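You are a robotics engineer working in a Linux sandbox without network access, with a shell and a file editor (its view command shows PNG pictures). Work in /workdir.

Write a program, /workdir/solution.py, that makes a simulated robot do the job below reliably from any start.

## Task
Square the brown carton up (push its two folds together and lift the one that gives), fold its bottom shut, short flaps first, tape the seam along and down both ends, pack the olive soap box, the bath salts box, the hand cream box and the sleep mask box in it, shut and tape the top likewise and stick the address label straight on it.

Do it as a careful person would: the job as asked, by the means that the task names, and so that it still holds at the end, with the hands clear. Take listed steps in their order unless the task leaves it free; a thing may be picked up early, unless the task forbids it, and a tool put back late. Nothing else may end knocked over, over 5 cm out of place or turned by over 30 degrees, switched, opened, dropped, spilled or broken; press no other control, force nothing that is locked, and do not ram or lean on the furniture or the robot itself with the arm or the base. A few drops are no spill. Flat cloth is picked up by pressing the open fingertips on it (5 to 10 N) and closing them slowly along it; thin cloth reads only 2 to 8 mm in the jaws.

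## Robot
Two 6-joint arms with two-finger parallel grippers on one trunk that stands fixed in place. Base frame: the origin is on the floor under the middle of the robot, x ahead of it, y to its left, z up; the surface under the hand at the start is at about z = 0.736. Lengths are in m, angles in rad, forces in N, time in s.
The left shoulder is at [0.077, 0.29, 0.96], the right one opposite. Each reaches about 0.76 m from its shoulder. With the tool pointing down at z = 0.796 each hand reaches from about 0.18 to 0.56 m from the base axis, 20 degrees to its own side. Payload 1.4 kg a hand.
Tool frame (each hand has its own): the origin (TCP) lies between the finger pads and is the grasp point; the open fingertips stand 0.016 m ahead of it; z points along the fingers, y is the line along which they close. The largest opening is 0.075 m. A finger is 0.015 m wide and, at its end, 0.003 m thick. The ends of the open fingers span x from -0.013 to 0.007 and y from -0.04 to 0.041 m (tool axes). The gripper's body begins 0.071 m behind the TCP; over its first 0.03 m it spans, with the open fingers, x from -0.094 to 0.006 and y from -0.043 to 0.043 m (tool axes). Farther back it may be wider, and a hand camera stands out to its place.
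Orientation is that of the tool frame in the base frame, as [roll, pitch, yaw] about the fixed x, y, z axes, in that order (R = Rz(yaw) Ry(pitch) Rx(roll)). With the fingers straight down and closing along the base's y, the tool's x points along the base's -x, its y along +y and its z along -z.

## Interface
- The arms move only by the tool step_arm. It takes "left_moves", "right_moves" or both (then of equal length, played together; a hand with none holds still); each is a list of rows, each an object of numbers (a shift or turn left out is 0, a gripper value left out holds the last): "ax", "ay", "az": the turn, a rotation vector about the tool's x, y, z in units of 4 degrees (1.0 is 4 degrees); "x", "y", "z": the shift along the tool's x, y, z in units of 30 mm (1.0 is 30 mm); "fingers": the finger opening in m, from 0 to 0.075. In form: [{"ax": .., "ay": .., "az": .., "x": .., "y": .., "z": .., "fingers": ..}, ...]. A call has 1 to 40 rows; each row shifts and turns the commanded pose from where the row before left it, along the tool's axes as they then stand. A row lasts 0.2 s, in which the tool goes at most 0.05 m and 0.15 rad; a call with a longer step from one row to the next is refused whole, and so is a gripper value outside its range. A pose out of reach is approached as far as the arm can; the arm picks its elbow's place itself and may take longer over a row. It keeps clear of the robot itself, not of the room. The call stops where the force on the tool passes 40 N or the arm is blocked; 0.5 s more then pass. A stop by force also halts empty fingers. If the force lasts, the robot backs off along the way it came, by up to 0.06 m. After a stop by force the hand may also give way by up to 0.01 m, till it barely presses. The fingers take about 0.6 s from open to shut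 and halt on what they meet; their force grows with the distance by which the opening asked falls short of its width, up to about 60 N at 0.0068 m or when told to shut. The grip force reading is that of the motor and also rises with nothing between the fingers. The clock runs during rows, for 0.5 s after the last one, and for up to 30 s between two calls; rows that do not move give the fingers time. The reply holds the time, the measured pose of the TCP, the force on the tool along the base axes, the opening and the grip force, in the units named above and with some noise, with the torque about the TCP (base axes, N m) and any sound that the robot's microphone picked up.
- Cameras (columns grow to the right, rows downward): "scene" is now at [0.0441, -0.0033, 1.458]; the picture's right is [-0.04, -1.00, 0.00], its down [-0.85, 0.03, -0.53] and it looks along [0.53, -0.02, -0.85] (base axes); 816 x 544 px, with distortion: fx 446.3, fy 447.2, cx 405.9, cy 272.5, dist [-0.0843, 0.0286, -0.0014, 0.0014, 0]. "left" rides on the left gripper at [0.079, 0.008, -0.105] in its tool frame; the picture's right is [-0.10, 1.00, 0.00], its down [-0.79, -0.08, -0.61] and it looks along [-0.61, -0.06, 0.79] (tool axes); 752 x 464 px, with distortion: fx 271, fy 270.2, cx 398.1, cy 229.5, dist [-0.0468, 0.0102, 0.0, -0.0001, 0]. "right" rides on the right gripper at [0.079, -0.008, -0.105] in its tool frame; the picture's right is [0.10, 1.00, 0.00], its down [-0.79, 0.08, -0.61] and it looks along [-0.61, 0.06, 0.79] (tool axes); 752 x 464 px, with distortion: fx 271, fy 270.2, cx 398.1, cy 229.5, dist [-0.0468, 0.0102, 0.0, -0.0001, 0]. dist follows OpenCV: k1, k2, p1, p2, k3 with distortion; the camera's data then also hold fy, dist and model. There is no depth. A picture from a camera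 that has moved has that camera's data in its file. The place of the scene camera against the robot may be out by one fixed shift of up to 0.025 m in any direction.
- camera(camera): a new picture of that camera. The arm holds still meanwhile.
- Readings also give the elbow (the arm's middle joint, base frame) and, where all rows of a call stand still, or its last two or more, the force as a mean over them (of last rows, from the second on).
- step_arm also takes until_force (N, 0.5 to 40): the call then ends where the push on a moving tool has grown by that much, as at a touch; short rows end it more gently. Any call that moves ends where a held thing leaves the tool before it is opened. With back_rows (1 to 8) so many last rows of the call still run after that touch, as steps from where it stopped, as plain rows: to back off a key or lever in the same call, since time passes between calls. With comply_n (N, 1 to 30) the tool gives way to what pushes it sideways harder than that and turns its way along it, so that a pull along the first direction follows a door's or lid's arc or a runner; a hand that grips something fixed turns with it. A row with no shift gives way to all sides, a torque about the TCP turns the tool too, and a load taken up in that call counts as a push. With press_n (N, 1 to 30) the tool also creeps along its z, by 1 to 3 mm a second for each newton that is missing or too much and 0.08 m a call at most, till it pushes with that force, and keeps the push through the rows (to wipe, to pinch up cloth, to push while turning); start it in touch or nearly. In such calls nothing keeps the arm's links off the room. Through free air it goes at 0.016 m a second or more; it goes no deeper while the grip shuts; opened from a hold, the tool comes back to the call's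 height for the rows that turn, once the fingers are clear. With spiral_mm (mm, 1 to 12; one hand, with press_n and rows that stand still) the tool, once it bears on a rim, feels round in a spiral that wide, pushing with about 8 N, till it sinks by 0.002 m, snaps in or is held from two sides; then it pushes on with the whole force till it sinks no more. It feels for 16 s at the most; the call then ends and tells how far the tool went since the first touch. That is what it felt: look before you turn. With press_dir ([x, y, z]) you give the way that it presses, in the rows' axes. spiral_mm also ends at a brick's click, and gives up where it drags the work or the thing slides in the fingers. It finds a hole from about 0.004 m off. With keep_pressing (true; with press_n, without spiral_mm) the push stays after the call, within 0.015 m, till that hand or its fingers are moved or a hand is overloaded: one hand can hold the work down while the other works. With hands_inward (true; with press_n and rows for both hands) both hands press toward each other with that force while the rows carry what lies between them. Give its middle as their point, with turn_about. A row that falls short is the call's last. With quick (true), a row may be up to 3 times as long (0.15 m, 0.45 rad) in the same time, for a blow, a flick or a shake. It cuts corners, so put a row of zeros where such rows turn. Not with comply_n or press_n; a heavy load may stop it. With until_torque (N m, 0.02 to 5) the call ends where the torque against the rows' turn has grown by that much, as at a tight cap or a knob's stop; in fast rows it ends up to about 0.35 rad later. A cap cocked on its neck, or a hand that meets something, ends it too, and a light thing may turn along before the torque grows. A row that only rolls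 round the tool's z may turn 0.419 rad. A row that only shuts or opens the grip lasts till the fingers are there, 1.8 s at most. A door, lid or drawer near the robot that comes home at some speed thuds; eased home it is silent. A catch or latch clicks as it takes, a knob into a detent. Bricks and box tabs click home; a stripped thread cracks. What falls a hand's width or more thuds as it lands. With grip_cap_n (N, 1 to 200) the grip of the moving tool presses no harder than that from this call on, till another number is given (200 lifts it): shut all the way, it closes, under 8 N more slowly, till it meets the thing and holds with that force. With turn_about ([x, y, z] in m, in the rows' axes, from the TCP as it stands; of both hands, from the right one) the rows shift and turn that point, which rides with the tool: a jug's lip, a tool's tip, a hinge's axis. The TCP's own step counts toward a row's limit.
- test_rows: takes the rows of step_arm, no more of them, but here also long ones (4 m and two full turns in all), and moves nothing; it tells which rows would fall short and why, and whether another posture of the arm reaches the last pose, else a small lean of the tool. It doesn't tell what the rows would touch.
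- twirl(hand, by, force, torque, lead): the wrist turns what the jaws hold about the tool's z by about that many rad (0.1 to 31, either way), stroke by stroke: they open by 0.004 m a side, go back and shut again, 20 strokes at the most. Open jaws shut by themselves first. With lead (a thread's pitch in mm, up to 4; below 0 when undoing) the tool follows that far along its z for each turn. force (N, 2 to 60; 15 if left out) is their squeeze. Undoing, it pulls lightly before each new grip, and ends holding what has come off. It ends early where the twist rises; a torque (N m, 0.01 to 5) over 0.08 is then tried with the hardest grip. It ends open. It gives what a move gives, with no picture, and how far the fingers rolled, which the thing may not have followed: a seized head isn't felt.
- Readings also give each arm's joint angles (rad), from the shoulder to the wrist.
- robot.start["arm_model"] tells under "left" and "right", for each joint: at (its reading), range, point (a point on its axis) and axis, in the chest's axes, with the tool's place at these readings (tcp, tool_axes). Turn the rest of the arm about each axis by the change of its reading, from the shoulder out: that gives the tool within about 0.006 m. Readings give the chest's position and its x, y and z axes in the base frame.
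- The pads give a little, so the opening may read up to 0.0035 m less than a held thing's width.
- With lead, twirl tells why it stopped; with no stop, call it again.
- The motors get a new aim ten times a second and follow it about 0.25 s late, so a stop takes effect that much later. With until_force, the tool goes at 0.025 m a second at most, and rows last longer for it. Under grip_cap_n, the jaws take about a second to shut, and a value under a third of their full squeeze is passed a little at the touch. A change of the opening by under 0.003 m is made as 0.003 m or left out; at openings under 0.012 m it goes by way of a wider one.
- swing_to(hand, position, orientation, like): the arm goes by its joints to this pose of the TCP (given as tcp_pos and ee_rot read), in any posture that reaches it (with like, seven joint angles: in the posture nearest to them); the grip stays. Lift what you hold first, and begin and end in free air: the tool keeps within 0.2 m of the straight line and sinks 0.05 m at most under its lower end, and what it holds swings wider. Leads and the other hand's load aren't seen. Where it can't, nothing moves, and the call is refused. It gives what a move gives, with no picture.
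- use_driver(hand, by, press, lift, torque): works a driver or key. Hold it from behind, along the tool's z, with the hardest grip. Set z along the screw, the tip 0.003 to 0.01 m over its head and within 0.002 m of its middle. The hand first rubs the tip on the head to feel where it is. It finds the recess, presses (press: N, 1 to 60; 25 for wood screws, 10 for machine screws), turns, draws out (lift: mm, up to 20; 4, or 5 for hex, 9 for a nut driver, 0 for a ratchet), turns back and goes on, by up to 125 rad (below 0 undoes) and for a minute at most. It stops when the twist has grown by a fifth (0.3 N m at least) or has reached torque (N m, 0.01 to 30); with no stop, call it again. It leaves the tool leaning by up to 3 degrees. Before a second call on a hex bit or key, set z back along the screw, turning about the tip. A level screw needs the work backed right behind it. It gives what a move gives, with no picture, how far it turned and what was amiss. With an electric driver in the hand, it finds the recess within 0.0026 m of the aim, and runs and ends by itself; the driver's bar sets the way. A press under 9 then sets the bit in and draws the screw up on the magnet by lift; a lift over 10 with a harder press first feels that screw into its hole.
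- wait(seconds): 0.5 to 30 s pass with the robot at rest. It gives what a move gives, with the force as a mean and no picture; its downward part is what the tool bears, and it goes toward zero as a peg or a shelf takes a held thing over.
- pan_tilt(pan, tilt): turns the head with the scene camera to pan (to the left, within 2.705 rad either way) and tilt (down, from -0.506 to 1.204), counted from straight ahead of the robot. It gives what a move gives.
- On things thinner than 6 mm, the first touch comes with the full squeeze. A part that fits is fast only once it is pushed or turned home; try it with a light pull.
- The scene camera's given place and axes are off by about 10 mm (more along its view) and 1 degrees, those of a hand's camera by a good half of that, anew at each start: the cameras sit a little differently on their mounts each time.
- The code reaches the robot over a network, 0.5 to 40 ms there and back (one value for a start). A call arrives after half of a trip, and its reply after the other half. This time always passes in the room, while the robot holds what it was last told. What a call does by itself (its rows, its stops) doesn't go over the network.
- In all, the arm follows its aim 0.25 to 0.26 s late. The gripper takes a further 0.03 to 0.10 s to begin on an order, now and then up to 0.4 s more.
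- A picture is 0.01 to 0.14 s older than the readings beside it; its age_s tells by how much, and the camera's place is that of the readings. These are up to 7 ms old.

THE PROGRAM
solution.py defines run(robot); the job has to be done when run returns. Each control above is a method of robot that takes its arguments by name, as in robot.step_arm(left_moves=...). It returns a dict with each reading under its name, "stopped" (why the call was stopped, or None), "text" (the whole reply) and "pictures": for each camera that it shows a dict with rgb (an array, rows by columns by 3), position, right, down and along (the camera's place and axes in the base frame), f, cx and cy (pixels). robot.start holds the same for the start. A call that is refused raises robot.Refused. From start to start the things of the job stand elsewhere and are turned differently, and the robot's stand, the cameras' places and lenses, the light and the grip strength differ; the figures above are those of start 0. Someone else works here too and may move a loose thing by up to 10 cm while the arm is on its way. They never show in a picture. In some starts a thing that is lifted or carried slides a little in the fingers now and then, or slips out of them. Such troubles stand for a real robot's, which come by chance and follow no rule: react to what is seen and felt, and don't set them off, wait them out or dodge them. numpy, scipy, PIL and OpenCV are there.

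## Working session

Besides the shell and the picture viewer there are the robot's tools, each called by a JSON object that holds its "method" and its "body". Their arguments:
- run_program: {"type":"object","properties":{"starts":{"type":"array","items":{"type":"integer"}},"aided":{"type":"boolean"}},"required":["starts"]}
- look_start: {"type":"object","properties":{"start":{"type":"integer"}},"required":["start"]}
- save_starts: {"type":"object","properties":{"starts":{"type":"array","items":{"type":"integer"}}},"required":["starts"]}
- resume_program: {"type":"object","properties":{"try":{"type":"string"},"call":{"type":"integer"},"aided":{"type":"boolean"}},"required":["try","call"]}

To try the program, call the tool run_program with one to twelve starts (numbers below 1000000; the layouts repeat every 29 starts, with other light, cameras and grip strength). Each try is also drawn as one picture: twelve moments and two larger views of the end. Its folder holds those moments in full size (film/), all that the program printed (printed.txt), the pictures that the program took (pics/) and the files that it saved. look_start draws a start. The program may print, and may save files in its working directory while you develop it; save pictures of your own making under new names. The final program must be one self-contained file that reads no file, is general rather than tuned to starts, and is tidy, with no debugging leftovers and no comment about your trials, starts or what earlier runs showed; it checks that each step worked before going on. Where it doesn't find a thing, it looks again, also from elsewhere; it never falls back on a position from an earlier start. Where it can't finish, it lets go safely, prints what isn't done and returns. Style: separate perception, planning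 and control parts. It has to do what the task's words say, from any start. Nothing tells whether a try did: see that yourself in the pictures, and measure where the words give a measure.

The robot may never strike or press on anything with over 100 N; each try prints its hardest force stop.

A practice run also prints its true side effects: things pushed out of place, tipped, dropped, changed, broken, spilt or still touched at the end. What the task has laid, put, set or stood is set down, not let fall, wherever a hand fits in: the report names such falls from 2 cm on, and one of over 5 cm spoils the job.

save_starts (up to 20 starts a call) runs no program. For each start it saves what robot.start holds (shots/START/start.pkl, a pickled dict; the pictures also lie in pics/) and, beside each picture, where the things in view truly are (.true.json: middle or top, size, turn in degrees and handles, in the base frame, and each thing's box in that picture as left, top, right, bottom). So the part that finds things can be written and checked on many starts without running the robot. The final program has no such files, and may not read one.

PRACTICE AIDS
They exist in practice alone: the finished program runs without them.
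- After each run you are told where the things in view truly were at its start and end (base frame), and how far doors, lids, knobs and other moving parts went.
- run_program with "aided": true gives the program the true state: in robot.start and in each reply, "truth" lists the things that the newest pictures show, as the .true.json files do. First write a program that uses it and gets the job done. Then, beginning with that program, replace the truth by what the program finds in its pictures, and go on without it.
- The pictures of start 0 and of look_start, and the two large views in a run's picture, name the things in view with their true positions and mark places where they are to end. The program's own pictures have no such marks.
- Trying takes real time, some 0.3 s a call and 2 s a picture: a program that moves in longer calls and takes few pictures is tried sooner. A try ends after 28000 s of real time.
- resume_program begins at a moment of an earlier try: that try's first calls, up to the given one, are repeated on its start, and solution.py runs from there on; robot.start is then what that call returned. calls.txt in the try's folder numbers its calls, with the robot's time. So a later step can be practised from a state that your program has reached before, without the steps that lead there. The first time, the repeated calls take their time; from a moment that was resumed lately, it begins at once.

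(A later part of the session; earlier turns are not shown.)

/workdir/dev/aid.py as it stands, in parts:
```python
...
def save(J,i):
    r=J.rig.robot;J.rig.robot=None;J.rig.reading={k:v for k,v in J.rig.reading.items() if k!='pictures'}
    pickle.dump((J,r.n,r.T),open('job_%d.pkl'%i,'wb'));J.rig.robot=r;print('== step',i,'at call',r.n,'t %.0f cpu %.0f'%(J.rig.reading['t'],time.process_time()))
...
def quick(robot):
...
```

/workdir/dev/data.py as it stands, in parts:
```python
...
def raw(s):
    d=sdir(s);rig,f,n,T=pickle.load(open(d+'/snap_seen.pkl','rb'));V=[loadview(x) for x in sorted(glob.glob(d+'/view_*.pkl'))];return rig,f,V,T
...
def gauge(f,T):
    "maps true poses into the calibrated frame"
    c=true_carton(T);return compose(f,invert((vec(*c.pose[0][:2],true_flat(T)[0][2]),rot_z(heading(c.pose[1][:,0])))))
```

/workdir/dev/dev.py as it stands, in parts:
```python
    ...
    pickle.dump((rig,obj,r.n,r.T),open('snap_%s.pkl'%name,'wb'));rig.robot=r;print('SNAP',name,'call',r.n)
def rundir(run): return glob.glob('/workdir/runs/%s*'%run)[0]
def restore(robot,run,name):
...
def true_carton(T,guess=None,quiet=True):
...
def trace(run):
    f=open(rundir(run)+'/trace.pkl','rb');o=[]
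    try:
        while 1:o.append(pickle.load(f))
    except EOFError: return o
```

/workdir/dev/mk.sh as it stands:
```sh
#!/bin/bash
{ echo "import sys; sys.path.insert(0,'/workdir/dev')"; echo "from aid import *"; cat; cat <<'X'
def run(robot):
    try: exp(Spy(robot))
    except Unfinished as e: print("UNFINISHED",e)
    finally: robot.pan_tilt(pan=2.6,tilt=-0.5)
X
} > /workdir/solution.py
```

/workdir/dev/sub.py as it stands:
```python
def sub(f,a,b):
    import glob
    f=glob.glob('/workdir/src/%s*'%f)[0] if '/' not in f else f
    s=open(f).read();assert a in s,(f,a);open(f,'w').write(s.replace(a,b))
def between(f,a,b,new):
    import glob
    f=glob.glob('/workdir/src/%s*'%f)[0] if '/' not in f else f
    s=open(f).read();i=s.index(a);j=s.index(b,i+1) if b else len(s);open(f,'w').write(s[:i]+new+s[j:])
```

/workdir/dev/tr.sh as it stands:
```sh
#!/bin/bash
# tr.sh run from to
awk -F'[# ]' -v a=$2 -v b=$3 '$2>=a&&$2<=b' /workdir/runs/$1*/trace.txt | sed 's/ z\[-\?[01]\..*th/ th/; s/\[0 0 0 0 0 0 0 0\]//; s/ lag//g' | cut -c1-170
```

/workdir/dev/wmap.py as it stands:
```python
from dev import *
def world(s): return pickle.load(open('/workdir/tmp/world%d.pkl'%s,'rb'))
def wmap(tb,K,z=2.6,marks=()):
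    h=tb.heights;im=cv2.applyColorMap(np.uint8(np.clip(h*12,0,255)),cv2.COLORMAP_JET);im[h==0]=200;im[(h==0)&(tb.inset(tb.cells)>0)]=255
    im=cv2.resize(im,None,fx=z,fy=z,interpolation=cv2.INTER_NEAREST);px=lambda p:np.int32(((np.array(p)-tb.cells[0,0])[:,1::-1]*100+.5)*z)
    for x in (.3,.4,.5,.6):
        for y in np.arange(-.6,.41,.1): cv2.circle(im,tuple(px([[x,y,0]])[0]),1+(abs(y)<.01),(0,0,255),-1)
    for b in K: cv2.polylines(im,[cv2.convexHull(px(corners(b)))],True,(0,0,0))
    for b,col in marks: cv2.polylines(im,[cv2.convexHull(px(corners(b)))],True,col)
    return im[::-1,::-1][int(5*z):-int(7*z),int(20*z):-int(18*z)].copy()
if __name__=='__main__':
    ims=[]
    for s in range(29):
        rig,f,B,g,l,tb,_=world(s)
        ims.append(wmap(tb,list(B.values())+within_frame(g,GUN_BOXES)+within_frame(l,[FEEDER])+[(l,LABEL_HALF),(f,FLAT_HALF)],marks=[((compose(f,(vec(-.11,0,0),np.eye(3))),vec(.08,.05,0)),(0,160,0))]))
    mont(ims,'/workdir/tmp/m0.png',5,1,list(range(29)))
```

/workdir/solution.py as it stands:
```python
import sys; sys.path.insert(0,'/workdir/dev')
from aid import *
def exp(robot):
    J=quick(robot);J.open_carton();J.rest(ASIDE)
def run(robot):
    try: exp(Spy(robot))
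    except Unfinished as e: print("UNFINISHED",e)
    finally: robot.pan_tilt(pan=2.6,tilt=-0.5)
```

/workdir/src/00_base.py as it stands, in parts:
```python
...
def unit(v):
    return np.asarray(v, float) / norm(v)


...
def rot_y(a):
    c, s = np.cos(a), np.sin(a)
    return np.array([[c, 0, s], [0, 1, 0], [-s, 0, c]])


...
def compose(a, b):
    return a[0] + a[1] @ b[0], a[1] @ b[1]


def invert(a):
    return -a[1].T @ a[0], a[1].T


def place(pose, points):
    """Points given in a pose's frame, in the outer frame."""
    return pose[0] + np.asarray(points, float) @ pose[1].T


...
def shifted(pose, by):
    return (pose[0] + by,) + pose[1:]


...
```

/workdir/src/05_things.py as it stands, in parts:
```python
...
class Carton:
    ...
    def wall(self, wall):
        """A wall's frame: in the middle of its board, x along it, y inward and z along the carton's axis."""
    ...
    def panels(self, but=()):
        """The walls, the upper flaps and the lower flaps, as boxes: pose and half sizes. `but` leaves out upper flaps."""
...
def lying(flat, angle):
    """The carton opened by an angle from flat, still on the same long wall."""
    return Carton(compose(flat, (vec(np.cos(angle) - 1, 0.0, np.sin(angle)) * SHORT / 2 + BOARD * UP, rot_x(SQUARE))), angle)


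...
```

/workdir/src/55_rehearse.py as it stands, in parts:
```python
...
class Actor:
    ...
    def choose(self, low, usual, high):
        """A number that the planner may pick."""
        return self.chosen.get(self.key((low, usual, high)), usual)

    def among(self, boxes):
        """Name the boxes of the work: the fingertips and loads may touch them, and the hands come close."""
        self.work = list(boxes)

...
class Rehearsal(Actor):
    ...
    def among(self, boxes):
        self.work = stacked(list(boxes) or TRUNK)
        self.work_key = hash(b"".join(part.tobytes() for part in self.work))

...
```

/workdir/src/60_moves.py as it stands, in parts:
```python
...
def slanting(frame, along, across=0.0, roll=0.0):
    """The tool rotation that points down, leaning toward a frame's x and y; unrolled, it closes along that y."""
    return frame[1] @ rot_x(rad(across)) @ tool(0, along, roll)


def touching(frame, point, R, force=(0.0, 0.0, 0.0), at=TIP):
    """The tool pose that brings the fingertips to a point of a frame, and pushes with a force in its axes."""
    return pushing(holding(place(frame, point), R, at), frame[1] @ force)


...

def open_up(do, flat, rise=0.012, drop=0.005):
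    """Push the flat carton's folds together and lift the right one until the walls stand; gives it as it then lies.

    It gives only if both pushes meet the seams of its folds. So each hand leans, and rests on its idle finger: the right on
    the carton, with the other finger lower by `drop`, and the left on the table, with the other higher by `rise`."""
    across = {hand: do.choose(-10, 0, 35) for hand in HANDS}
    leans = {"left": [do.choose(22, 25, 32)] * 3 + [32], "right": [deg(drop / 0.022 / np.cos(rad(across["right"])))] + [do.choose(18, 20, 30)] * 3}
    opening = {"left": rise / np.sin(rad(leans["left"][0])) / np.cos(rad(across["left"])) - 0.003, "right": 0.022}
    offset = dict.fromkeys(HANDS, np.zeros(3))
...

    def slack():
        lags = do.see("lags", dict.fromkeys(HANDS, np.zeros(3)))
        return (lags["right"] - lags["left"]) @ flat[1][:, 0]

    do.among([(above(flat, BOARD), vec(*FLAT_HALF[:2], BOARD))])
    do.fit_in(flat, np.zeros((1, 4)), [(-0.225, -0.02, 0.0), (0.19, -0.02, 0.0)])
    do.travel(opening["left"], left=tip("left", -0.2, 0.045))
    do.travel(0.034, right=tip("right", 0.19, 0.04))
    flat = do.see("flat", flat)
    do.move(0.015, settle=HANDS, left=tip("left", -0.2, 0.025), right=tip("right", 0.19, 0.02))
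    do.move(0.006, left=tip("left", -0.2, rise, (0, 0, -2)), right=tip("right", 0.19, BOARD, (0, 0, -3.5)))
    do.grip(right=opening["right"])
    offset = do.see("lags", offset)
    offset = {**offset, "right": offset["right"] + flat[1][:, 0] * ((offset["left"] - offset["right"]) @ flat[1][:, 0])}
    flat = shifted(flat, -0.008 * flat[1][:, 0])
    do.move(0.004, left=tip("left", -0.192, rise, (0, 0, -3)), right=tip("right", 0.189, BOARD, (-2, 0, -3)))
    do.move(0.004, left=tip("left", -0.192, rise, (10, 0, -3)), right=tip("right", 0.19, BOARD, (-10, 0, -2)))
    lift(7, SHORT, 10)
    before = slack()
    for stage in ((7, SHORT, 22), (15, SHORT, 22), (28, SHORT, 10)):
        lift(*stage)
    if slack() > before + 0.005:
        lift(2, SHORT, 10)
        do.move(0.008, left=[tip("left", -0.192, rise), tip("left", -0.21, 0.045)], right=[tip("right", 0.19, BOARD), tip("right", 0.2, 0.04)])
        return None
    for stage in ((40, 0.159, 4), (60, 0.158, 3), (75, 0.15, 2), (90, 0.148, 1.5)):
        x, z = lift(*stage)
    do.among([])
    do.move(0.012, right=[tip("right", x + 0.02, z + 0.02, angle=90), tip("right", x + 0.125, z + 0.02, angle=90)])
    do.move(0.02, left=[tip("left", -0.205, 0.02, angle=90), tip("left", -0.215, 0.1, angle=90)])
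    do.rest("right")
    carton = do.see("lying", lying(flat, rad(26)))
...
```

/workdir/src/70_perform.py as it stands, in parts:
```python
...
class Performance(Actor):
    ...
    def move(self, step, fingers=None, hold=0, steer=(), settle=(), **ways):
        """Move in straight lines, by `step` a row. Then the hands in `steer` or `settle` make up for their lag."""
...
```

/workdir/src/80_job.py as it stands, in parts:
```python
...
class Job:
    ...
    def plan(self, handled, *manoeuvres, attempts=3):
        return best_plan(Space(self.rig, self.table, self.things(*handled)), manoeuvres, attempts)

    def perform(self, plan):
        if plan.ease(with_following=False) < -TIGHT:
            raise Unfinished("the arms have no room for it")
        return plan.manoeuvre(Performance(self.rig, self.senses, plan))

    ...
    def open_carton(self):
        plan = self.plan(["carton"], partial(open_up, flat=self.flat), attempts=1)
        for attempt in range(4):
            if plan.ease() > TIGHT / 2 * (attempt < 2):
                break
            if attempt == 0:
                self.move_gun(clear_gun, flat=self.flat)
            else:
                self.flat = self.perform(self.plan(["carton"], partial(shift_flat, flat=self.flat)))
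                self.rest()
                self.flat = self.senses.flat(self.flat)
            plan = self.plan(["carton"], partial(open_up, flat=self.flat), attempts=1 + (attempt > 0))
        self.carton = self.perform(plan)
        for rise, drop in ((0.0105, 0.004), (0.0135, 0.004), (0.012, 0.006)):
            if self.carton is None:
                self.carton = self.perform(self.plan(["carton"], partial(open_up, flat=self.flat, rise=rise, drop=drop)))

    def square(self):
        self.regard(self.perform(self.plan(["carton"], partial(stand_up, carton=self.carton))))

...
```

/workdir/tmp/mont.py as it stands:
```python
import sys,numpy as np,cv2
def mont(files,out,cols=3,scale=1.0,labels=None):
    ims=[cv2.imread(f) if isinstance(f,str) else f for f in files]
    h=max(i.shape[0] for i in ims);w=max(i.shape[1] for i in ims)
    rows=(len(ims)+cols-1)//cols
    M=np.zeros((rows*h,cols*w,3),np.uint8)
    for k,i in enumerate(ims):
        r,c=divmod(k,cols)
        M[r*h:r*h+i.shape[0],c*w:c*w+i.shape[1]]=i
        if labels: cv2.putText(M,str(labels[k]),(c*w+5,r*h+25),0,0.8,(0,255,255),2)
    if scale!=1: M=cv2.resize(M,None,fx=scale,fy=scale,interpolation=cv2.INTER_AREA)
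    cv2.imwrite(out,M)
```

```bash
cd /workdir && cat dev/feas.py dev/data.py; ls runs | tail -30; du -sh runs; df -h /workdir | tail -1; nproc
```

```text
from dev import *
import time
from data import pmap
from wmap import world,wmap
def W(s):
    rig,f,B,g,l,tb,_=world(s);rig.load={h:Load() for h in HANDS};return rig,f,B,g,l,tb
NAMES='J1 J2 J3 J4 J5 J6 reach things self table work'.split()
def worst(plan,n=2):
    "the tightest places of a plan"
    import traceback
    R=sol.Rehearsal;tags={};r0,m0=R.reach,R.mind
    def where(): return next('%s:%d'%(fr.name,fr.lineno) for fr in traceback.extract_stack()[::-1] if '60_moves' in fr.filename and fr.name!='roll')
    def reach(s,poses,parts=1): tags[len(s.eases)]=(where(),[h[0]+'.'+k for h in poses for k in NAMES]+['arms']);r0(s,poses,parts)
    def mind(s,*e): tags[len(s.eases)]=(where(),['fit']+['foot']*20);m0(s,*e)
    R.reach,R.mind=reach,mind
    try: E=plan.rehearse().eases
    finally: R.reach,R.mind=r0,m0
    L=sorted((e.min(),tags[i][0]+' '+tags[i][1][e.argmin()]) for i,e in enumerate(E));o={}
    for e,t in L: o.setdefault(t,e)
    return ', '.join('%.0f %s'%(e*1000,t) for t,e in list(o.items())[:n] if e<.004 or t==L[0][1])
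def xy(p): return '(%.2f %.2f %.0f)'%(*p[0][:2],deg(heading(p[1][:,0])))
def result(plan): return plan.manoeuvre(Rehearsal(plan.space,plan.chosen,plan.seen,plan.memory))
def solve(rig,tb,boxes,*ms,**k):
    t=time.process_time();p=best_plan(Space(rig,tb,boxes),ms,**k);p.t=time.process_time()-t;p.txt='%s [%.0fs]'%(worst(p),p.t);return p
from dev import *
def sdir(s): return os.path.dirname(sorted(glob.glob('/workdir/runs/0[56][901]_start%d/snap_seen.pkl'%s))[-1])
def raw(s):
    d=sdir(s);rig,f,n,T=pickle.load(open(d+'/snap_seen.pkl','rb'));V=[loadview(x) for x in sorted(glob.glob(d+'/view_*.pkl'))];return rig,f,V,T
def cal(s):
    "calibrated rig, flat pose, views, truth"
    rig,f,V,T=raw(s);rig.arm,rig.mount,f=pickle.load(open('/workdir/tmp/cal%d.pkl'%s,'rb'))
    for v in V: rig.correct(v)
    for h in HANDS: rig.aim[h]=rig.pose(h)
    return rig,f,V,T
def pmap(f,xs=range(29)):
    import multiprocessing as mp
    cv2.setNumThreads(1)
    with mp.Pool(2) as p: return p.map(f,xs,1)
CORN=np.array(list(itertools.product((-1,1),repeat=3)),float)
def pics(s):
    rig,f,V,T=cal(s);p=Picture(V[-1],plan_grid(.01,.736)[25:55,50:130].reshape(-1,3));tb=Table(p,f[0][2])
    return rig,f,[Picture(v,tb.bare) for v in V],T,tb
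def gauge(f,T):
    "maps true poses into the calibrated frame"
    c=true_carton(T);return compose(f,invert((vec(*c.pose[0][:2],true_flat(T)[0][2]),rot_z(heading(c.pose[1][:,0])))))
061_start22
061_start23
061_start24
061_start25
061_start26
061_start27
061_start28
062_start0
062_start14
062_start2
062_start24
063_start0
063_start14
063_start7
064_start0
064_start14
065_start0
065_start14
066_start0
066_start2
066_start24
066_start7
067_start0
067_start14
067_start24
067_start7
068_start14
068_start2
068_start5
068_start7
2.7G	runs
/dev/vda        252G  5.3G   76G   7% /
2
```

```bash
cd /workdir && cat > tmp/p1.py <<'E'
import sys;sys.path.insert(0,'/workdir/dev')
from dev import *
from data import gauge,raw
from wmap import world
for run in sys.argv[1:]:
    s=int(run.split('start')[1]);r0,f,*_=world(s);G=gauge(f,raw(s)[3]);print(run)
    for t in trace(run):
        if not t['where'].startswith(('open_up','lift:')): continue
        c=true_carton(t['T'])
        if c is None: continue
        c=c.at(compose(invert(f),compose(G,c.pose)))
        L=place(c.wall(NEAR),(-LONG/2,BOARD/2,0));R=place(c.wall(RIGHT),(SHORT/2,BOARD/2,0))
        o=[]
        for h in HANDS:
            P=compose(invert(f),t['pose'][h]);w=t['w'][h]
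            o+=[place(P,TIP+k*(w/2+.003)*Y)[[0,2]] for k in(-1,1)]
        g=lambda v:'%4.0f,%3.0f'%tuple(v*1000)
        print(t['n'],t['where'][-9:],'th%2.0f'%deg(c.angle),'L',g(L[[0,2]]),'lead',g(o[0]),'trail',g(o[1]),'| R',g(R[[0,2]]),'work',g(o[2]),'idle',g(o[3]))
E
python3 tmp/p1.py 068_start5 067_start7 | awk 'NR<70' | grep -v "^[0-9] "
```

```text
068_start5
10 pen_up:92 th 2 L -190,  5 lead -197, 46 trail -223, 32 | R  190, 10 work  198, 38 idle  160, 47
14 pen_up:94 th 2 L -190,  4 lead -197, 27 trail -224, 14 | R  190, 10 work  199, 18 idle  160, 27
15 pen_up:94 th 2 L -190,  4 lead -197, 27 trail -224, 14 | R  190, 10 work  198, 15 idle  159, 24
16 pen_up:94 th 2 L -190,  4 lead -197, 27 trail -224, 14 | R  190, 10 work  199, 21 idle  160, 30
17 pen_up:95 th 2 L -190, 12 lead -200, 13 trail -226, -0 | R  190,  5 work  199,  0 idle  160,  9
18 pen_up:96 th 2 L -189, 12 lead -200, 13 trail -227, -0 | R  190,  5 work  192,  2 idle  164,  9
19 en_up:100 th 2 L -202, 12 lead -199, 14 trail -226,  0 | R  178,  5 work  178,  3 idle  151, 10
20 en_up:101 th 2 L -215,  7 lead -187, 19 trail -213,  4 | R  165,  9 work  164,  6 idle  137, 14
21 lift:82 th 2 L -214,  4 lead -187, 18 trail -213,  4 | R  165, 29 work  164, 25 idle  137, 35
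22 lift:82 th 9 L -214,  5 lead -185, 20 trail -212,  5 | R  164, 30 work  160, 26 idle  133, 37
23 lift:82 th17 L -214,  5 lead -185, 20 trail -212,  5 | R  159, 50 work  157, 47 idle  130, 58
24 lift:82 th25 L -213,  4 lead -187, 19 trail -213,  5 | R  151, 75 work  150, 74 idle  123, 84
25 lift:82 th18 L -214,  5 lead -188, 19 trail -214,  4 | R  149,102 work  148,102 idle  122,111
26 lift:82 th17 L -221,  5 lead -196, 20 trail -222,  5 | R  131,138 work  130,137 idle  103,144
27 lift:82 th17 L -227,  4 lead -203, 21 trail -228,  5 | R  119,151 work  118,151 idle   90,156
067_start7
44 pen_up:91 th 2 L -164,  4 lead -172, 36 trail -187, 30 | R  211, 10 work  246,268 idle  241,267
45 pen_up:92 th 2 L -164,  4 lead -172, 35 trail -187, 29 | R  211, 10 work  218, 33 idle  179, 39
46 pen_up:92 th 2 L -164,  4 lead -172, 35 trail -187, 29 | R  211, 10 work  221, 34 idle  182, 40
50 pen_up:94 th 2 L -164,  4 lead -172, 18 trail -187, 12 | R  211, 10 work  222, 17 idle  183, 23
51 pen_up:94 th 2 L -164,  4 lead -171, 18 trail -186, 12 | R  211, 10 work  219, 11 idle  180, 16
52 pen_up:94 th 2 L -164,  4 lead -171, 18 trail -186, 12 | R  211, 10 work  221, 20 idle  182, 25
53 pen_up:95 th 2 L -164, 12 lead -174, 10 trail -188,  4 | R  211,  4 work  222,  2 idle  183,  8
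54 pen_up:96 th 2 L -164, 12 lead -174, 10 trail -188,  4 | R  211,  4 work  214,  3 idle  187,  7
55 en_up:100 th 2 L -175, 12 lead -174, 11 trail -188,  5 | R  200,  4 work  201,  4 idle  173,  8
56 en_up:101 th 2 L -175, 12 lead -174, 10 trail -187,  5 | R  200,  4 work  199,  4 idle  171,  9
57 lift:82 th 2 L -175,  4 lead -173, 10 trail -188,  5 | R  199, 23 work  198, 22 idle  172, 31
58 lift:82 th 2 L -228,  4 lead  -34,164 trail  -42,151 | R  149, 10 work   56, 64 idle   37, 85
59 lift:82 th 2 L -228,  4 lead  -34,165 trail  -41,152 | R  149, 10 work   48, 85 idle   29,106
60 lift:82 th 2 L -228,  4 lead -109, 70 trail -122, 61 | R  149, 10 work  122, 83 idle   98, 98
61 lift:82 th 2 L -228,  4 lead -149, 29 trail -163, 22 | R  149, 10 work  141,106 idle  116,118
62 lift:82 th 2 L -228,  4 lead -161, 22 trail -176, 15 | R  149, 10 work  111,141 idle   86,151
63 lift:82 th 2 L -228,  4 lead -162, 21 trail -176, 13 | R  149, 10 work   81,151 idle   55,160
64 lift:82 th 2 L -227,  4 lead -162, 21 trail -176, 13 | R  150, 10 work   48,155 idle   22,164
65 en_up:113 th 2 L -227,  4 lead -162, 21 trail -176, 13 | R  150, 10 work  177,177 idle  151,186
66 en_up:114 th 2 L -230,  4 lead -191,106 trail -205, 98 | R  147, 10 work  177,177 idle  151,186
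67 en_up:115 th 2 L -230,  4 lead -191,105 trail -205, 98 | R  147, 10 work  258,275 idle  237,271
```

```bash
cd /workdir && cat > tmp/e.py <<'E'
import sys;sys.path.insert(0,'/workdir/dev')
from sub import *
between('60','def open_up','    def slack():','''def open_up(do, flat, drop=0.005):
    """Push the flat carton's folds together and lift the right one until the walls stand; gives it as it then lies.

    It gives only if the pushes meet the seams of its folds. So the left fingertips stand on the table, and the right hand
    leans and rests its idle finger on the carton, with the other one lower by `drop`."""
    across = {hand: do.choose(-10, 0, 35) for hand in HANDS}
    leans = {"left": [13, 13] + [do.choose(23, 26, 32)] * 2 + [32],
             "right": [deg(drop / 0.022 / np.cos(rad(across["right"])))] + [do.choose(18, 20, 30)] * 4}
    opening, offset = {"left": 0.0, "right": 0.022}, dict.fromkeys(HANDS, np.zeros(3))

    def tip(hand, x, z=0.001, force=(0, 0, 0), angle=0.0):
        R = slanting(flat, SIDE[hand] * np.interp(angle, (0, 7, 9, 40, 75), leans[hand]), across[hand], -90)
        return shifted(touching(flat, (x, 0.0, z), R, force, TIP - opening[hand] / 2 * Y), offset[hand])

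    def lift(angle, radius, force):
        x, _, z = vec((LONG - SHORT) / 2, 0.0, BOARD) + rot_y(-rad(angle)) @ (radius, 0.0, -0.008 * angle / 88)
        push = -force * unit((x + FLAT_HALF[0], 0.0, z - BOARD))
        do.among(lying(flat, rad(angle)).panels()[LEFT::4] if angle > 70 else [])
        do.move(0.008, left=tip("left", -0.192, force=(-push[0], 0, -2.5 - force / 15), angle=angle), right=tip("right", x, z, push, angle))
        return x, z

''')
sub('60','tip("left", -0.2, rise, (0, 0, -2))','tip("left", -0.2, force=(0, 0, -3))')
sub('60','tip("left", -0.192, rise, (0, 0, -3))','tip("left", -0.192, force=(0, 0, -3))')
sub('60','tip("left", -0.192, rise, (10, 0, -3))','tip("left", -0.192, force=(10, 0, -4))')
sub('60','((7, SHORT, 22), (15','((9, SHORT, 22), (15')
sub('60','tip("left", -0.192, rise)','tip("left", -0.192)')
between('80','        for rise, drop in','    def square','''        for drop in (0.0035, 0.0065, 0.005):
            if self.carton is None:
                self.carton = self.perform(self.plan(["carton"], partial(open_up, flat=self.flat, drop=drop)))

''')
E
python3 tmp/e.py
dev/mk.sh <<E
def exp(robot):
    J=quick(robot);J.open_carton();save(J,2);J.square();save(J,3)
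E
```

```text
(no output)
```

{"method": "run_program", "body": {"starts": [5,7,14,1], "aided": true}}

```text
start 5: the program ran to its end; ended at 30 s after 23 calls; force stops 0; side effects: none; picture: runs/069_start5/film.png
truly, at the start (base frame, m): brown carton middle [0.502, -0.065, 0.738], turned -82.0 degrees; olive soap box middle [0.446, 0.149, 0.752], turned 52.0 degrees; brown carton inside top [0.458, -0.072, 0.819], turned -82.0 degrees; bath salts box middle [0.442, 0.331, 0.757], turned -39.0 degrees; hand cream box middle [0.545, 0.127, 0.752], turned 59.0 degrees; sleep mask box middle [0.636, 0.297, 0.75], turned -110.0 degrees; address label middle [0.663, 0.133, 0.811], turned -83.0 degrees; brown carton left bottom flap middle [0.411, -0.048, 0.744], turned to 0.0 degrees (shut 90.0, open 0.0); brown carton front bottom flap middle [0.412, -0.078, 0.738], turned to 0.0 degrees (shut 90.0, open 0.0); brown carton left wall middle [0.498, -0.036, 0.744], turned to 2.0 degrees (shut 90.0, open 0.0); brown carton back bottom flap middle [0.434, -0.237, 0.747], turned to 0.0 degrees (shut 90.0, open 0.0); twine spool middle [0.547, 0.369, 0.783], turned -92.0 degrees; brown carton back wall middle [0.524, -0.224, 0.747], turned to 178.0 degrees (shut 90.0, open 0.0); brown carton left top flap middle [0.585, -0.024, 0.744], turned to 0.0 degrees (shut 90.0, open 0.0); brown carton front top flap middle [0.593, -0.053, 0.738], turned to 0.0 degrees (shut 90.0, open 0.0); brown carton back top flap middle [0.615, -0.211, 0.747], turned to 0.0 degrees (shut 90.0, open 0.0)
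truly, at the end (base frame, m): brown carton middle [0.498, -0.081, 0.738], turned -81.0 degrees; olive soap box middle [0.446, 0.149, 0.752], turned 52.0 degrees; brown carton inside top [0.454, -0.087, 0.819], turned -81.0 degrees; bath salts box middle [0.442, 0.331, 0.757], turned -39.0 degrees; hand cream box middle [0.545, 0.127, 0.752], turned 59.0 degrees; sleep mask box middle [0.636, 0.297, 0.75], turned -110.0 degrees; address label middle [0.663, 0.133, 0.811], turned -83.0 degrees; brown carton back wall middle [0.522, -0.239, 0.747], turned to 178.0 degrees (shut 90.0, open 0.0); brown carton left wall middle [0.494, -0.051, 0.744], turned to 2.0 degrees (shut 90.0, open 0.0); brown carton back bottom flap middle [0.432, -0.252, 0.747], turned to 0.1 degrees (shut 90.0, open 0.0); brown carton left bottom flap middle [0.407, -0.064, 0.744], turned to 0.0 degrees (shut 90.0, open 0.0); brown carton back top flap middle [0.613, -0.225, 0.747], turned to -0.1 degrees (shut 90.0, open 0.0); brown carton left top flap middle [0.58, -0.038, 0.744], turned to 0.0 degrees (shut 90.0, open 0.0); brown carton front bottom flap middle [0.408, -0.094, 0.738], turned to -0.0 degrees (shut 90.0, open 0.0); brown carton front top flap middle [0.589, -0.067, 0.738], turned to 0.1 degrees (shut 90.0, open 0.0); red tape gun middle [0.641, -0.447, 0.765], turned -4.0 degrees
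truly, parts that move: brown carton left bottom flap turns from 90 (shut) to 0 (open) degrees: 0 at the start, 0 to 0 on the way, 0 at the end; brown carton front bottom flap turns from 90 (shut) to 0 (open) degrees: 0 at the start, 0 to 0 on the way, -0 at the end; brown carton left wall turns from 90 (shut) to 0 (open) degrees: 2 at the start, 2 to 2 on the way, 2 at the end; brown carton back bottom flap turns from 90 (shut) to 0 (open) degrees: 0 at the start, 0 to 0.1 on the way, 0.1 at the end; brown carton back wall turns from 90 (shut) to 0 (open) degrees: 178 at the start, 178 to 178 on the way, 178 at the end; brown carton left top flap turns from 90 (shut) to 0 (open) degrees: 0 at the start, 0 to 0 on the way, 0 at the end; brown carton front top flap turns from 90 (shut) to 0 (open) degrees: 0 at the start, 0 to 0.1 on the way, 0.1 at the end; brown carton back top flap turns from 90 (shut) to 0 (open) degrees: 0 at the start, -0.1 to 0 on the way, -0.1 at the end
> open_up (0.51 -0.12 -82) 
#14 flat d[0 0 0] r[0 0 0]
UNFINISHED the left hand has slipped or is caught

start 7: the program ran to its end; ended at 51 s after 37 calls; force stops 0; side effects: supply carton back is still touched; supply carton left is still touched; picture: runs/069_start7/film.png
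truly, at the start (base frame, m): brown carton middle [0.39, -0.135, 0.744], turned -87.0 degrees; olive soap box middle [0.34, 0.112, 0.756], turned 162.0 degrees; brown carton inside top [0.345, -0.138, 0.826], turned -87.0 degrees; bath salts box middle [0.647, 0.137, 0.761], turned -68.0 degrees; hand cream box middle [0.493, 0.272, 0.756], turned 65.0 degrees; sleep mask box middle [0.347, 0.201, 0.754], turned -9.0 degrees; address label middle [0.444, 0.111, 0.817], turned -92.0 degrees; brown carton left bottom flap middle [0.301, -0.11, 0.751], turned to 0.0 degrees (shut 90.0, open 0.0); brown carton left wall middle [0.388, -0.105, 0.751], turned to 2.0 degrees (shut 90.0, open 0.0); brown carton front bottom flap middle [0.299, -0.14, 0.744], turned to 0.0 degrees (shut 90.0, open 0.0); label feeder middle [0.47, 0.11, 0.78], turned -92.0 degrees; twine spool middle [0.428, 0.365, 0.784], turned -88.0 degrees; brown carton left top flap middle [0.476, -0.101, 0.751], turned to 0.0 degrees (shut 90.0, open 0.0); brown carton front top flap middle [0.481, -0.131, 0.744], turned to 0.0 degrees (shut 90.0, open 0.0); brown carton back bottom flap middle [0.306, -0.3, 0.754], turned to 0.0 degrees (shut 90.0, open 0.0); brown carton back wall middle [0.398, -0.295, 0.754], turned to 178.0 degrees (shut 90.0, open 0.0)
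truly, at the end (base frame, m): brown carton middle [0.369, -0.122, 0.745], turned -82.0 degrees; olive soap box middle [0.34, 0.112, 0.756], turned 162.0 degrees; brown carton inside top [0.325, -0.128, 0.826], turned -82.0 degrees; bath salts box middle [0.647, 0.137, 0.761], turned -68.0 degrees; sleep mask box middle [0.347, 0.201, 0.754], turned -9.0 degrees; address label middle [0.444, 0.111, 0.817], turned -92.0 degrees; brown carton left wall middle [0.365, -0.092, 0.752], turned to 2.0 degrees (shut 90.0, open 0.0); brown carton back wall middle [0.391, -0.28, 0.753], turned to 178.0 degrees (shut 90.0, open 0.0); brown carton left bottom flap middle [0.279, -0.104, 0.752], turned to 0.0 degrees (shut 90.0, open 0.0); brown carton left top flap middle [0.452, -0.08, 0.752], turned to 0.0 degrees (shut 90.0, open 0.0); brown carton back bottom flap middle [0.301, -0.292, 0.753], turned to 0.0 degrees (shut 90.0, open 0.0); brown carton back top flap middle [0.482, -0.268, 0.753], turned to 0.0 degrees (shut 90.0, open 0.0); brown carton front bottom flap middle [0.279, -0.134, 0.745], turned to 0.0 degrees (shut 90.0, open 0.0); brown carton front top flap middle [0.46, -0.109, 0.745], turned to 0.0 degrees (shut 90.0, open 0.0); label feeder middle [0.47, 0.11, 0.78], turned -92.0 degrees; red tape gun middle [0.532, -0.531, 0.771], turned 26.0 degrees
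truly, parts that move: brown carton left bottom flap turns from 90 (shut) to 0 (open) degrees: 0 at the start, 0 to 0 on the way, 0 at the end; brown carton left wall turns from 90 (shut) to 0 (open) degrees: 2 at the start, 2 to 2 on the way, 2 at the end; brown carton front bottom flap turns from 90 (shut) to 0 (open) degrees: 0 at the start, 0 to 0 on the way, 0 at the end; brown carton left top flap turns from 90 (shut) to 0 (open) degrees: 0 at the start, 0 to 0 on the way, 0 at the end; brown carton front top flap turns from 90 (shut) to 0 (open) degrees: 0 at the start, 0 to 0 on the way, 0 at the end; brown carton back bottom flap turns from 90 (shut) to 0 (open) degrees: 0 at the start, 0 to 0 on the way, 0 at the end; brown carton back wall turns from 90 (shut) to 0 (open) degrees: 178 at the start, 178 to 178 on the way, 178 at the end; brown carton back top flap turns from 90 (shut) to 0 (open) degrees: 0 at the start, 0 to 0 on the way, 0 at the end
> clear_gun (0.54 -0.53 27) 
#11 gun d[5 0 0] r[0 0 1]
#23 gun d[-1 -5 0] r[0 0 -1]
> shift_flat (0.45 -0.23 -74) 
#30 flat d[0 0 0] r[0 0 0]
UNFINISHED the right hand has slipped or is caught

start 14: the program ran to its end; ended at 111 s after 72 calls; force stops 0; side effects: supply carton left bottom is still touched; supply carton right bottom is still touched; picture: runs/069_start14/film.png
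truly, at the start (base frame, m): brown carton middle [0.415, -0.135, 0.743], turned -92.0 degrees; olive soap box middle [0.365, 0.076, 0.757], turned 79.0 degrees; brown carton inside top [0.371, -0.133, 0.824], turned -92.0 degrees; bath salts box middle [0.437, 0.221, 0.763], turned 77.0 degrees; hand cream box middle [0.474, 0.082, 0.757], turned 60.0 degrees; sleep mask box middle [0.337, 0.208, 0.755], turned 159.0 degrees; address label middle [0.608, 0.067, 0.816], turned -90.0 degrees; brown carton left bottom flap middle [0.329, -0.101, 0.749], turned to 0.0 degrees (shut 90.0, open 0.0); brown carton front bottom flap middle [0.324, -0.131, 0.743], turned to 0.0 degrees (shut 90.0, open 0.0); brown carton left wall middle [0.416, -0.104, 0.749], turned to 2.0 degrees (shut 90.0, open 0.0); brown carton back bottom flap middle [0.318, -0.291, 0.752], turned to 0.0 degrees (shut 90.0, open 0.0); brown carton back wall middle [0.409, -0.294, 0.752], turned to 178.0 degrees (shut 90.0, open 0.0); brown carton left top flap middle [0.504, -0.108, 0.749], turned to 0.0 degrees (shut 90.0, open 0.0); twine spool middle [0.407, 0.32, 0.786], turned -87.0 degrees; brown carton front top flap middle [0.507, -0.138, 0.743], turned to 0.0 degrees (shut 90.0, open 0.0); brown carton back top flap middle [0.5, -0.298, 0.752], turned to 0.0 degrees (shut 90.0, open 0.0)
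truly, at the end (base frame, m): brown carton middle [0.294, -0.117, 0.874], turned -82.0 degrees; olive soap box middle [0.365, 0.076, 0.757], turned 79.0 degrees; brown carton inside top [0.376, -0.106, 0.917], turned -82.0 degrees; bath salts box middle [0.437, 0.221, 0.763], turned 77.0 degrees; hand cream box middle [0.474, 0.082, 0.757], turned 60.0 degrees; sleep mask box middle [0.337, 0.208, 0.755], turned 159.0 degrees; address label middle [0.608, 0.067, 0.816], turned -90.0 degrees; brown carton right bottom flap middle [0.393, -0.225, 0.957], turned to 18.2 degrees (shut 90.0, open 0.0); brown carton left bottom flap middle [0.367, 0.012, 0.948], turned to -42.9 degrees (shut 90.0, open 0.0); brown carton right wall middle [0.389, -0.238, 0.872], turned to 74.8 degrees (shut 90.0, open 0.0); brown carton left wall middle [0.361, -0.016, 0.872], turned to 74.8 degrees (shut 90.0, open 0.0); brown carton back bottom flap middle [0.461, -0.137, 0.961], turned to -2.7 degrees (shut 90.0, open 0.0); brown carton front bottom flap middle [0.295, -0.116, 0.966], turned to -1.5 degrees (shut 90.0, open 0.0); brown carton back wall middle [0.456, -0.137, 0.87], turned to 105.2 degrees (shut 90.0, open 0.0); brown carton right top flap middle [0.386, -0.239, 0.785], turned to -1.4 degrees (shut 90.0, open 0.0); brown carton left top flap middle [0.358, -0.016, 0.785], turned to -0.6 degrees (shut 90.0, open 0.0)
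truly, parts that move: brown carton left bottom flap turns from 90 (shut) to 0 (open) degrees: 0 at the start, -43 to 2 on the way, -42.9 at the end; brown carton front bottom flap turns from 90 (shut) to 0 (open) degrees: 0 at the start, -2.1 to 1 on the way, -1.5 at the end; brown carton left wall turns from 90 (shut) to 0 (open) degrees: 2 at the start, 2 to 135 on the way, 74.8 at the end; brown carton back bottom flap turns from 90 (shut) to 0 (open) degrees: 0 at the start, -2.7 to 0 on the way, -2.7 at the end; brown carton back wall turns from 90 (shut) to 0 (open) degrees: 178 at the start, 45 to 178 on the way, 105.2 at the end; brown carton left top flap turns from 90 (shut) to 0 (open) degrees: 0 at the start, -0.6 to 0 on the way, -0.6 at the end; brown carton front top flap turns from 90 (shut) to 0 (open) degrees: 0 at the start, 0 to 1.6 on the way, 1.3 at the end; brown carton back top flap turns from 90 (shut) to 0 (open) degrees: 0 at the start, 0 to 0 on the way, 0 at the end
> open_up (0.41 -0.20 -92) 
#14 flat d[0 0 0] r[0 0 0]
#35 lying d[-1 -1 -2] r[0 1 0] th25 up[1 0 0 0] lo[1 0 0 0]
== step 2 at call 35 t 45 cpu 3
> stand_up (0.38 -0.13 -89) 
#47 hanging d[-13 -15 -15] r[-9 9 2] th56 up[1 0 0 -20] lo[1 0 0 -1]
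#66 standing d[4 -9 7] r[-6 0 1] th86 up[-2 -13 0 -42] lo[0 1 0 -1]
UNFINISHED the right hand has slipped or is caught

start 1: the program ran to its end; ended at 48 s after 39 calls; force stops 0; side effects: supply carton back is still touched; picture: runs/069_start1/film.png
truly, at the start (base frame, m): brown carton middle [0.458, -0.155, 0.733], turned -73.0 degrees; olive soap box middle [0.402, 0.045, 0.746], turned -75.0 degrees; brown carton inside top [0.415, -0.168, 0.815], turned -73.0 degrees; bath salts box middle [0.312, 0.086, 0.75], turned -59.0 degrees; hand cream box middle [0.317, 0.202, 0.746], turned 105.0 degrees; sleep mask box middle [0.444, 0.127, 0.744], turned -176.0 degrees; address label middle [0.562, 0.077, 0.807], turned -121.0 degrees; brown carton left bottom flap middle [0.365, -0.152, 0.74], turned to 0.0 degrees (shut 90.0, open 0.0); brown carton front bottom flap middle [0.37, -0.182, 0.733], turned to 0.0 degrees (shut 90.0, open 0.0); brown carton left wall middle [0.449, -0.127, 0.74], turned to 2.0 degrees (shut 90.0, open 0.0); brown carton back bottom flap middle [0.417, -0.335, 0.743], turned to 0.0 degrees (shut 90.0, open 0.0); twine spool middle [0.411, 0.301, 0.776], turned -89.0 degrees; brown carton back wall middle [0.504, -0.308, 0.743], turned to 178.0 degrees (shut 90.0, open 0.0); brown carton left top flap middle [0.533, -0.101, 0.74], turned to 0.0 degrees (shut 90.0, open 0.0); brown carton front top flap middle [0.545, -0.129, 0.733], turned to 0.0 degrees (shut 90.0, open 0.0); brown carton back top flap middle [0.591, -0.282, 0.743], turned to 0.0 degrees (shut 90.0, open 0.0)
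truly, at the end (base frame, m): brown carton middle [0.466, -0.18, 0.737], turned -75.0 degrees; olive soap box middle [0.402, 0.045, 0.746], turned -75.0 degrees; brown carton inside top [0.424, -0.194, 0.819], turned -75.0 degrees; bath salts box middle [0.312, 0.086, 0.75], turned -59.0 degrees; hand cream box middle [0.317, 0.202, 0.746], turned 105.0 degrees; sleep mask box middle [0.444, 0.127, 0.744], turned -176.0 degrees; address label middle [0.562, 0.077, 0.807], turned -121.0 degrees; brown carton back wall middle [0.507, -0.335, 0.741], turned to 178.0 degrees (shut 90.0, open 0.0); brown carton left wall middle [0.459, -0.151, 0.745], turned to 2.0 degrees (shut 90.0, open 0.0); brown carton back bottom flap middle [0.419, -0.358, 0.741], turned to -0.0 degrees (shut 90.0, open 0.0); brown carton back top flap middle [0.595, -0.312, 0.741], turned to 0.0 degrees (shut 90.0, open 0.0); brown carton left bottom flap middle [0.374, -0.173, 0.745], turned to 0.0 degrees (shut 90.0, open 0.0); brown carton left top flap middle [0.543, -0.129, 0.745], turned to 0.0 degrees (shut 90.0, open 0.0); brown carton front bottom flap middle [0.378, -0.203, 0.737], turned to 0.0 degrees (shut 90.0, open 0.0); brown carton front top flap middle [0.555, -0.157, 0.737], turned to -0.0 degrees (shut 90.0, open 0.0); red tape gun middle [0.521, -0.569, 0.761], turned 26.0 degrees
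truly, parts that move: brown carton left bottom flap turns from 90 (shut) to 0 (open) degrees: 0 at the start, 0 to 0 on the way, 0 at the end; brown carton front bottom flap turns from 90 (shut) to 0 (open) degrees: 0 at the start, 0 to 0 on the way, 0 at the end; brown carton left wall turns from 90 (shut) to 0 (open) degrees: 2 at the start, 2 to 2 on the way, 2 at the end; brown carton back bottom flap turns from 90 (shut) to 0 (open) degrees: 0 at the start, 0 to 0 on the way, -0 at the end; brown carton back wall turns from 90 (shut) to 0 (open) degrees: 178 at the start, 178 to 178 on the way, 178 at the end; brown carton left top flap turns from 90 (shut) to 0 (open) degrees: 0 at the start, 0 to 0 on the way, 0 at the end; brown carton front top flap turns from 90 (shut) to 0 (open) degrees: 0 at the start, 0 to 0 on the way, -0 at the end; brown carton back top flap turns from 90 (shut) to 0 (open) degrees: 0 at the start, 0 to 0 on the way, 0 at the end
> clear_gun (0.52 -0.57 26) 
#11 gun d[-1 1 0] r[0 0 1]
#23 gun d[2 -1 0] r[0 0 0]
> open_up (0.48 -0.22 -73) 
#31 flat d[0 0 0] r[0 0 0]
UNFINISHED the left hand has slipped or is caught
```

```bash
cd /workdir && python3 tmp/p1.py 069_start5 069_start1 069_start14| awk '$1>15 || NF==1' | head -42; dev/tr.sh 069_start7 31 37; dev/tr.sh 069_start14 48 72; sed -i 's#runs/%s\*.%run)\[0\]#runs/%s*'"'"'%run)[0]#' dev/dev.py; python3 - <<'E'
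import sys;sys.path.insert(0,'/workdir/dev')
from sub import *
sub('/workdir/dev/dev.py',"return glob.glob('/workdir/runs/%s*'%run)[0]","return sorted(glob.glob('/workdir/runs/%s*'%run))[0]")
sub('/workdir/dev/tr.sh',"/workdir/runs/$1*/trace.txt","$(ls -d /workdir/runs/$1* | head -1)/trace.txt")
E
```

```text
069_start5
16 pen_up:94 th 2 L -190,  4 lead -198, 24 trail -204, 23 | R  190, 10 work  197, 16 idle  158, 26
17 pen_up:94 th 2 L -190,  4 lead -197, 26 trail -203, 24 | R  190, 10 work  200, 16 idle  160, 25
18 pen_up:95 th 2 L -190, 12 lead -203,  2 trail -209,  0 | R  190,  5 work  201,  0 idle  162,  9
19 pen_up:96 th 2 L -189, 12 lead -203,  2 trail -208,  1 | R  191,  5 work  192,  2 idle  164,  9
20 en_up:100 th 2 L -203, 12 lead -202,  2 trail -208,  1 | R  176,  5 work  177,  3 idle  149, 10
21 en_up:101 th 2 L -205, 12 lead -200,  2 trail -205,  1 | R  175,  5 work  174,  3 idle  146, 10
22 lift:82 th 2 L -175,  4 lead -147, 22 trail -152, 20 | R  204, 10 work  122, 32 idle   97, 46
069_start1
16 pen_up:94 th 2 L -216, 13 lead -224, 33 trail -229, 32 | R  143, 20 work  148, 26 idle  111, 35
17 pen_up:94 th 2 L -216, 13 lead -224, 34 trail -229, 32 | R  143, 20 work  150, 26 idle  113, 35
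18 pen_up:95 th 2 L -216, 21 lead -230, 10 trail -235,  9 | R  143, 14 work  150,  9 idle  113, 18
19 pen_up:96 th 2 L -217, 21 lead -230, 10 trail -235,  9 | R  142, 14 work  145, 12 idle  119, 18
20 en_up:100 th 2 L -228, 21 lead -230, 11 trail -235,  9 | R  131, 14 work  132, 12 idle  106, 19
21 en_up:101 th 2 L -230, 21 lead -228, 11 trail -233, 10 | R  129, 14 work  127, 13 idle  101, 20
22 lift:82 th 2 L -230, 21 lead -228, 11 trail -233, 10 | R  129, 32 work  127, 32 idle  101, 41
23 lift:82 th11 L -232, 21 lead -227, 12 trail -231,  9 | R  125, 39 work  121, 38 idle   95, 49
24 lift:82 th17 L -232, 21 lead -227, 12 trail -232,  9 | R  122, 55 work  118, 54 idle   92, 65
25 lift:82 th29 L -232, 21 lead -228, 12 trail -233,  9 | R  111, 86 work  108, 85 idle   83, 96
26 lift:82 th36 L -232, 21 lead -229, 11 trail -233,  9 | R  100,112 work   99,112 idle   74,121
27 lift:82 th57 L -231, 22 lead -229, 11 trail -233,  8 | R   64,147 work   62,146 idle   37,155
28 lift:82 th71 L -232, 23 lead -230, 12 trail -235,  9 | R   33,162 work   32,162 idle    6,170
29 lift:82 th86 L -231, 23 lead -230, 11 trail -235,  8 | R   -6,173 work   -8,173 idle  -33,182
30 en_up:113 th25 L -226, 14 lead -230, 12 trail -235,  8 | R  121, 80 work  110,180 idle   85,190
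31 en_up:114 th25 L -226, 14 lead -252,108 trail -257,105 | R  121, 80 work  110,180 idle   85,190
32 en_up:115 th25 L -226, 14 lead -252,108 trail -257,105 | R  121, 80 work  167,283 idle  143,279
069_start14
16 pen_up:94 th 2 L -190,  4 lead -198, 25 trail -203, 23 | R  190, 11 work  197, 17 idle  159, 26
17 pen_up:94 th 2 L -190,  4 lead -198, 25 trail -203, 23 | R  190, 11 work  199, 17 idle  161, 26
18 pen_up:95 th 2 L -190, 12 lead -202,  1 trail -208, -0 | R  190,  5 work  200,  0 idle  161,  9
19 pen_up:96 th 2 L -190, 12 lead -202,  1 trail -208, -0 | R  189,  5 work  195,  3 idle  168,  9
20 en_up:100 th 2 L -202, 12 lead -202,  2 trail -208,  0 | R  178,  5 work  180,  3 idle  153, 10
21 en_up:101 th 2 L -205, 12 lead -199,  2 trail -205,  1 | R  175,  5 work  176,  4 idle  149, 11
22 lift:82 th 2 L -205, 12 lead -199,  2 trail -205,  1 | R  175, 23 work  176, 23 idle  149, 32
23 lift:82 th11 L -206, 12 lead -198,  3 trail -203,  0 | R  172, 30 work  171, 29 idle  144, 40
24 lift:82 th17 L -206, 12 lead -198,  3 trail -204, -0 | R  168, 46 work  167, 45 idle  140, 56
25 lift:82 th29 L -206, 12 lead -199,  3 trail -205, -0 | R  156, 77 work  157, 76 idle  131, 87
26 lift:82 th36 L -206, 12 lead -200,  3 trail -205, -0 | R  144,103 work  145,103 idle  119,112
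27 lift:82 th57 L -206, 13 lead -200,  2 trail -205, -1 | R  106,138 work  107,137 idle   80,147
28 lift:82 th71 L -207, 14 lead -202,  3 trail -207, -0 | R   72,153 work   73,153 idle   47,162
29 lift:82 th86 L -206, 14 lead -202,  2 trail -207, -1 | R   31,164 work   32,164 idle    6,173
30 en_up:113 th25 L -200,  5 lead -202,  3 trail -207, -1 | R  166, 71 work  157,171 idle  131,181
#31 slide:47 l[0 -1 0] P[0 0 0] w0.0 r[3 -2 3] P[1 0 -1] w0.0 C[394 -215 749] y-87 th2 
#32 slide:47 l[0 -1 0] P[0 0 -5] w0.0 r[3 -2 3] P[1 0 -6] w0.0 C[394 -215 749] y-87 th2 
#33 slide:47 l[10 -9 2] P[-1 1 -4] w0.0 r[13 -8 4] P[-1 1 -4] w0.0 C[385 -207 749] y-85 th2 
#34 slide:47 l[9 -8 1] P[-1 1 -3] w0.0 r[13 -8 4] P[-1 1 -4] w0.0 C[380 -201 749] y-83 th2 
#35 slide:47 l[4 -3 3] P[0 0 -5] w0.0 r[-4 -6 2] P[1 1 -6] w0.0 C[380 -201 749] y-82 th2 
#36 slide:47 l[-16 11 0] P[2 -2 -7] w0.0 r[-35 2 2] P[5 0 -12] w0.0 C[380 -201 749] y-82 th2 
#48 lift_and_shear:153 r[1 0 -1] P[-2 -1 1] w59.6 C[482 37 973] y-74 th56 [1 0 0 -20 1 0 0 -1]
#49 lift_and_shear:153 r[-1 1 0] P[-2 -1 1] w59.6 C[482 37 973] y-74 th56 [1 0 0 -20 1 0 0 -1]
#50 lift_and_shear:153 r[1 -3 -1] P[-3 -1 1] w59.6 C[482 37 973] y-74 th56 [1 0 0 -20 1 0 0 -1]
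#51 lift_and_shear:154 r[-1 -2 1] P[1 1 -1] w59.6 C[482 37 973] y-74 th56 [1 0 0 -20 0 1 0 -1]
#52 lift_and_shear:154 r[2 1 1] P[-1 -1 0] w59.6 C[482 37 973] y-74 th56 [1 0 0 -20 0 1 0 -1]
#53 lift_and_shear:154 r[0 0 -3] P[-1 -1 1] w59.6 C[482 37 973] y-74 th56 [1 0 0 -20 0 1 0 -1]
#54 lift_and_shear:155 r[-1 0 -2] P[-1 -1 1] w2.6 C[481 36 972] y-74 th56 [1 0 0 -20 0 1 0 -1]
#55 lift_and_shear:158 l[8 -3 12] P[-2 0 -1] w2.6 r[-8 -2 -18] P[0 -1 3] w2.6 C[451 3 997] y-94 th80 [1 1 0 2 0 1 0 -1]
#56 lift_and_shear:158 l[11 1 10] P[-2 0 0] w2.6 r[-6 -2 -13] P[1 0 2] w2.6 C[453 0 998] y-95 th108 [1 2 0 -2 0 1 0 -1]
#57 lift_and_shear:158 l[7 6 1] P[-2 -1 2] w2.6 r[-1 1 -3] P[1 0 1] w2.6 C[456 0 1001] y-93 th135 [-2 5 0 -5 0 1 0 -1]
#58 lift_and_shear:158 l[6 -2 7] P[-1 0 1] w2.6 r[-4 -6 -9] P[1 1 1] w2.6 C[453 -1 999] y-94 th95 [-2 1 0 0 0 1 0 -1]
#59 stand_and_lock:172 l[7 0 -3] P[0 0 1] w2.6 r[-2 -1 0] P[0 0 0] w3.0 C[362 -132 930] y-90 th88 [-2 -15 0 -36 0 1 0 -1]
#60 stand_and_lock:172 l[9 -1 -6] P[0 0 1] w2.6 r[-2 -1 -1] P[0 0 1] w3.0 C[363 -133 888] y-90 th88 [-2 -15 0 -35 0 1 0 -1]
#61 stand_and_lock:172 l[2 3 0] P[-1 0 1] w3.0 r[-2 4 1] P[0 -1 1] w3.3 C[360 -129 892] y-89 th87 [-2 -15 0 -38 0 1 0 -1]
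#62 stand_and_lock:172 l[0 -1 1] P[-1 0 1] w3.0 r[-1 0 0] P[1 -1 0] w3.7 C[361 -132 893] y-89 th86 [-2 -14 0 -39 0 1 0 -1]
#63 stand_and_lock:172 l[0 -2 10] P[-1 -1 -3] w3.0 r[3 -1 10] P[0 0 -5] w3.7 C[368 -135 879] y-88 th86 [-2 -13 0 -42 0 1 0 -1]
#67 stand_and_lock:175 r[18 1 3] P[-2 -1 -1] w3.0 C[371 -135 882] y-82 th80 [-2 23 -2 -42 0 1 0 -1]
#68 stand_and_lock:180 r[8 -9 7] P[-1 2 -2] w20.4 C[369 -130 878] y-82 th76 [-2 18 -2 -43 0 1 0 -1]
#69 stand_and_lock:180 r[5 -15 5] P[-1 4 -3] w45.5 C[366 -130 878] y-83 th77 [-2 18 -2 -43 0 1 0 -1]
#70 stand_and_lock:180 r[6 -28 10] P[0 6 -8] w50.0 C[367 -129 876] y-84 th76 [-2 18 -2 -43 0 1 0 -1]
#71 stand_and_lock:180 r[15 -31 9] P[1 9 -9] w50.0 C[375 -127 872] y-82 th75 [-2 18 -3 -43 0 -1 0 -1]
```

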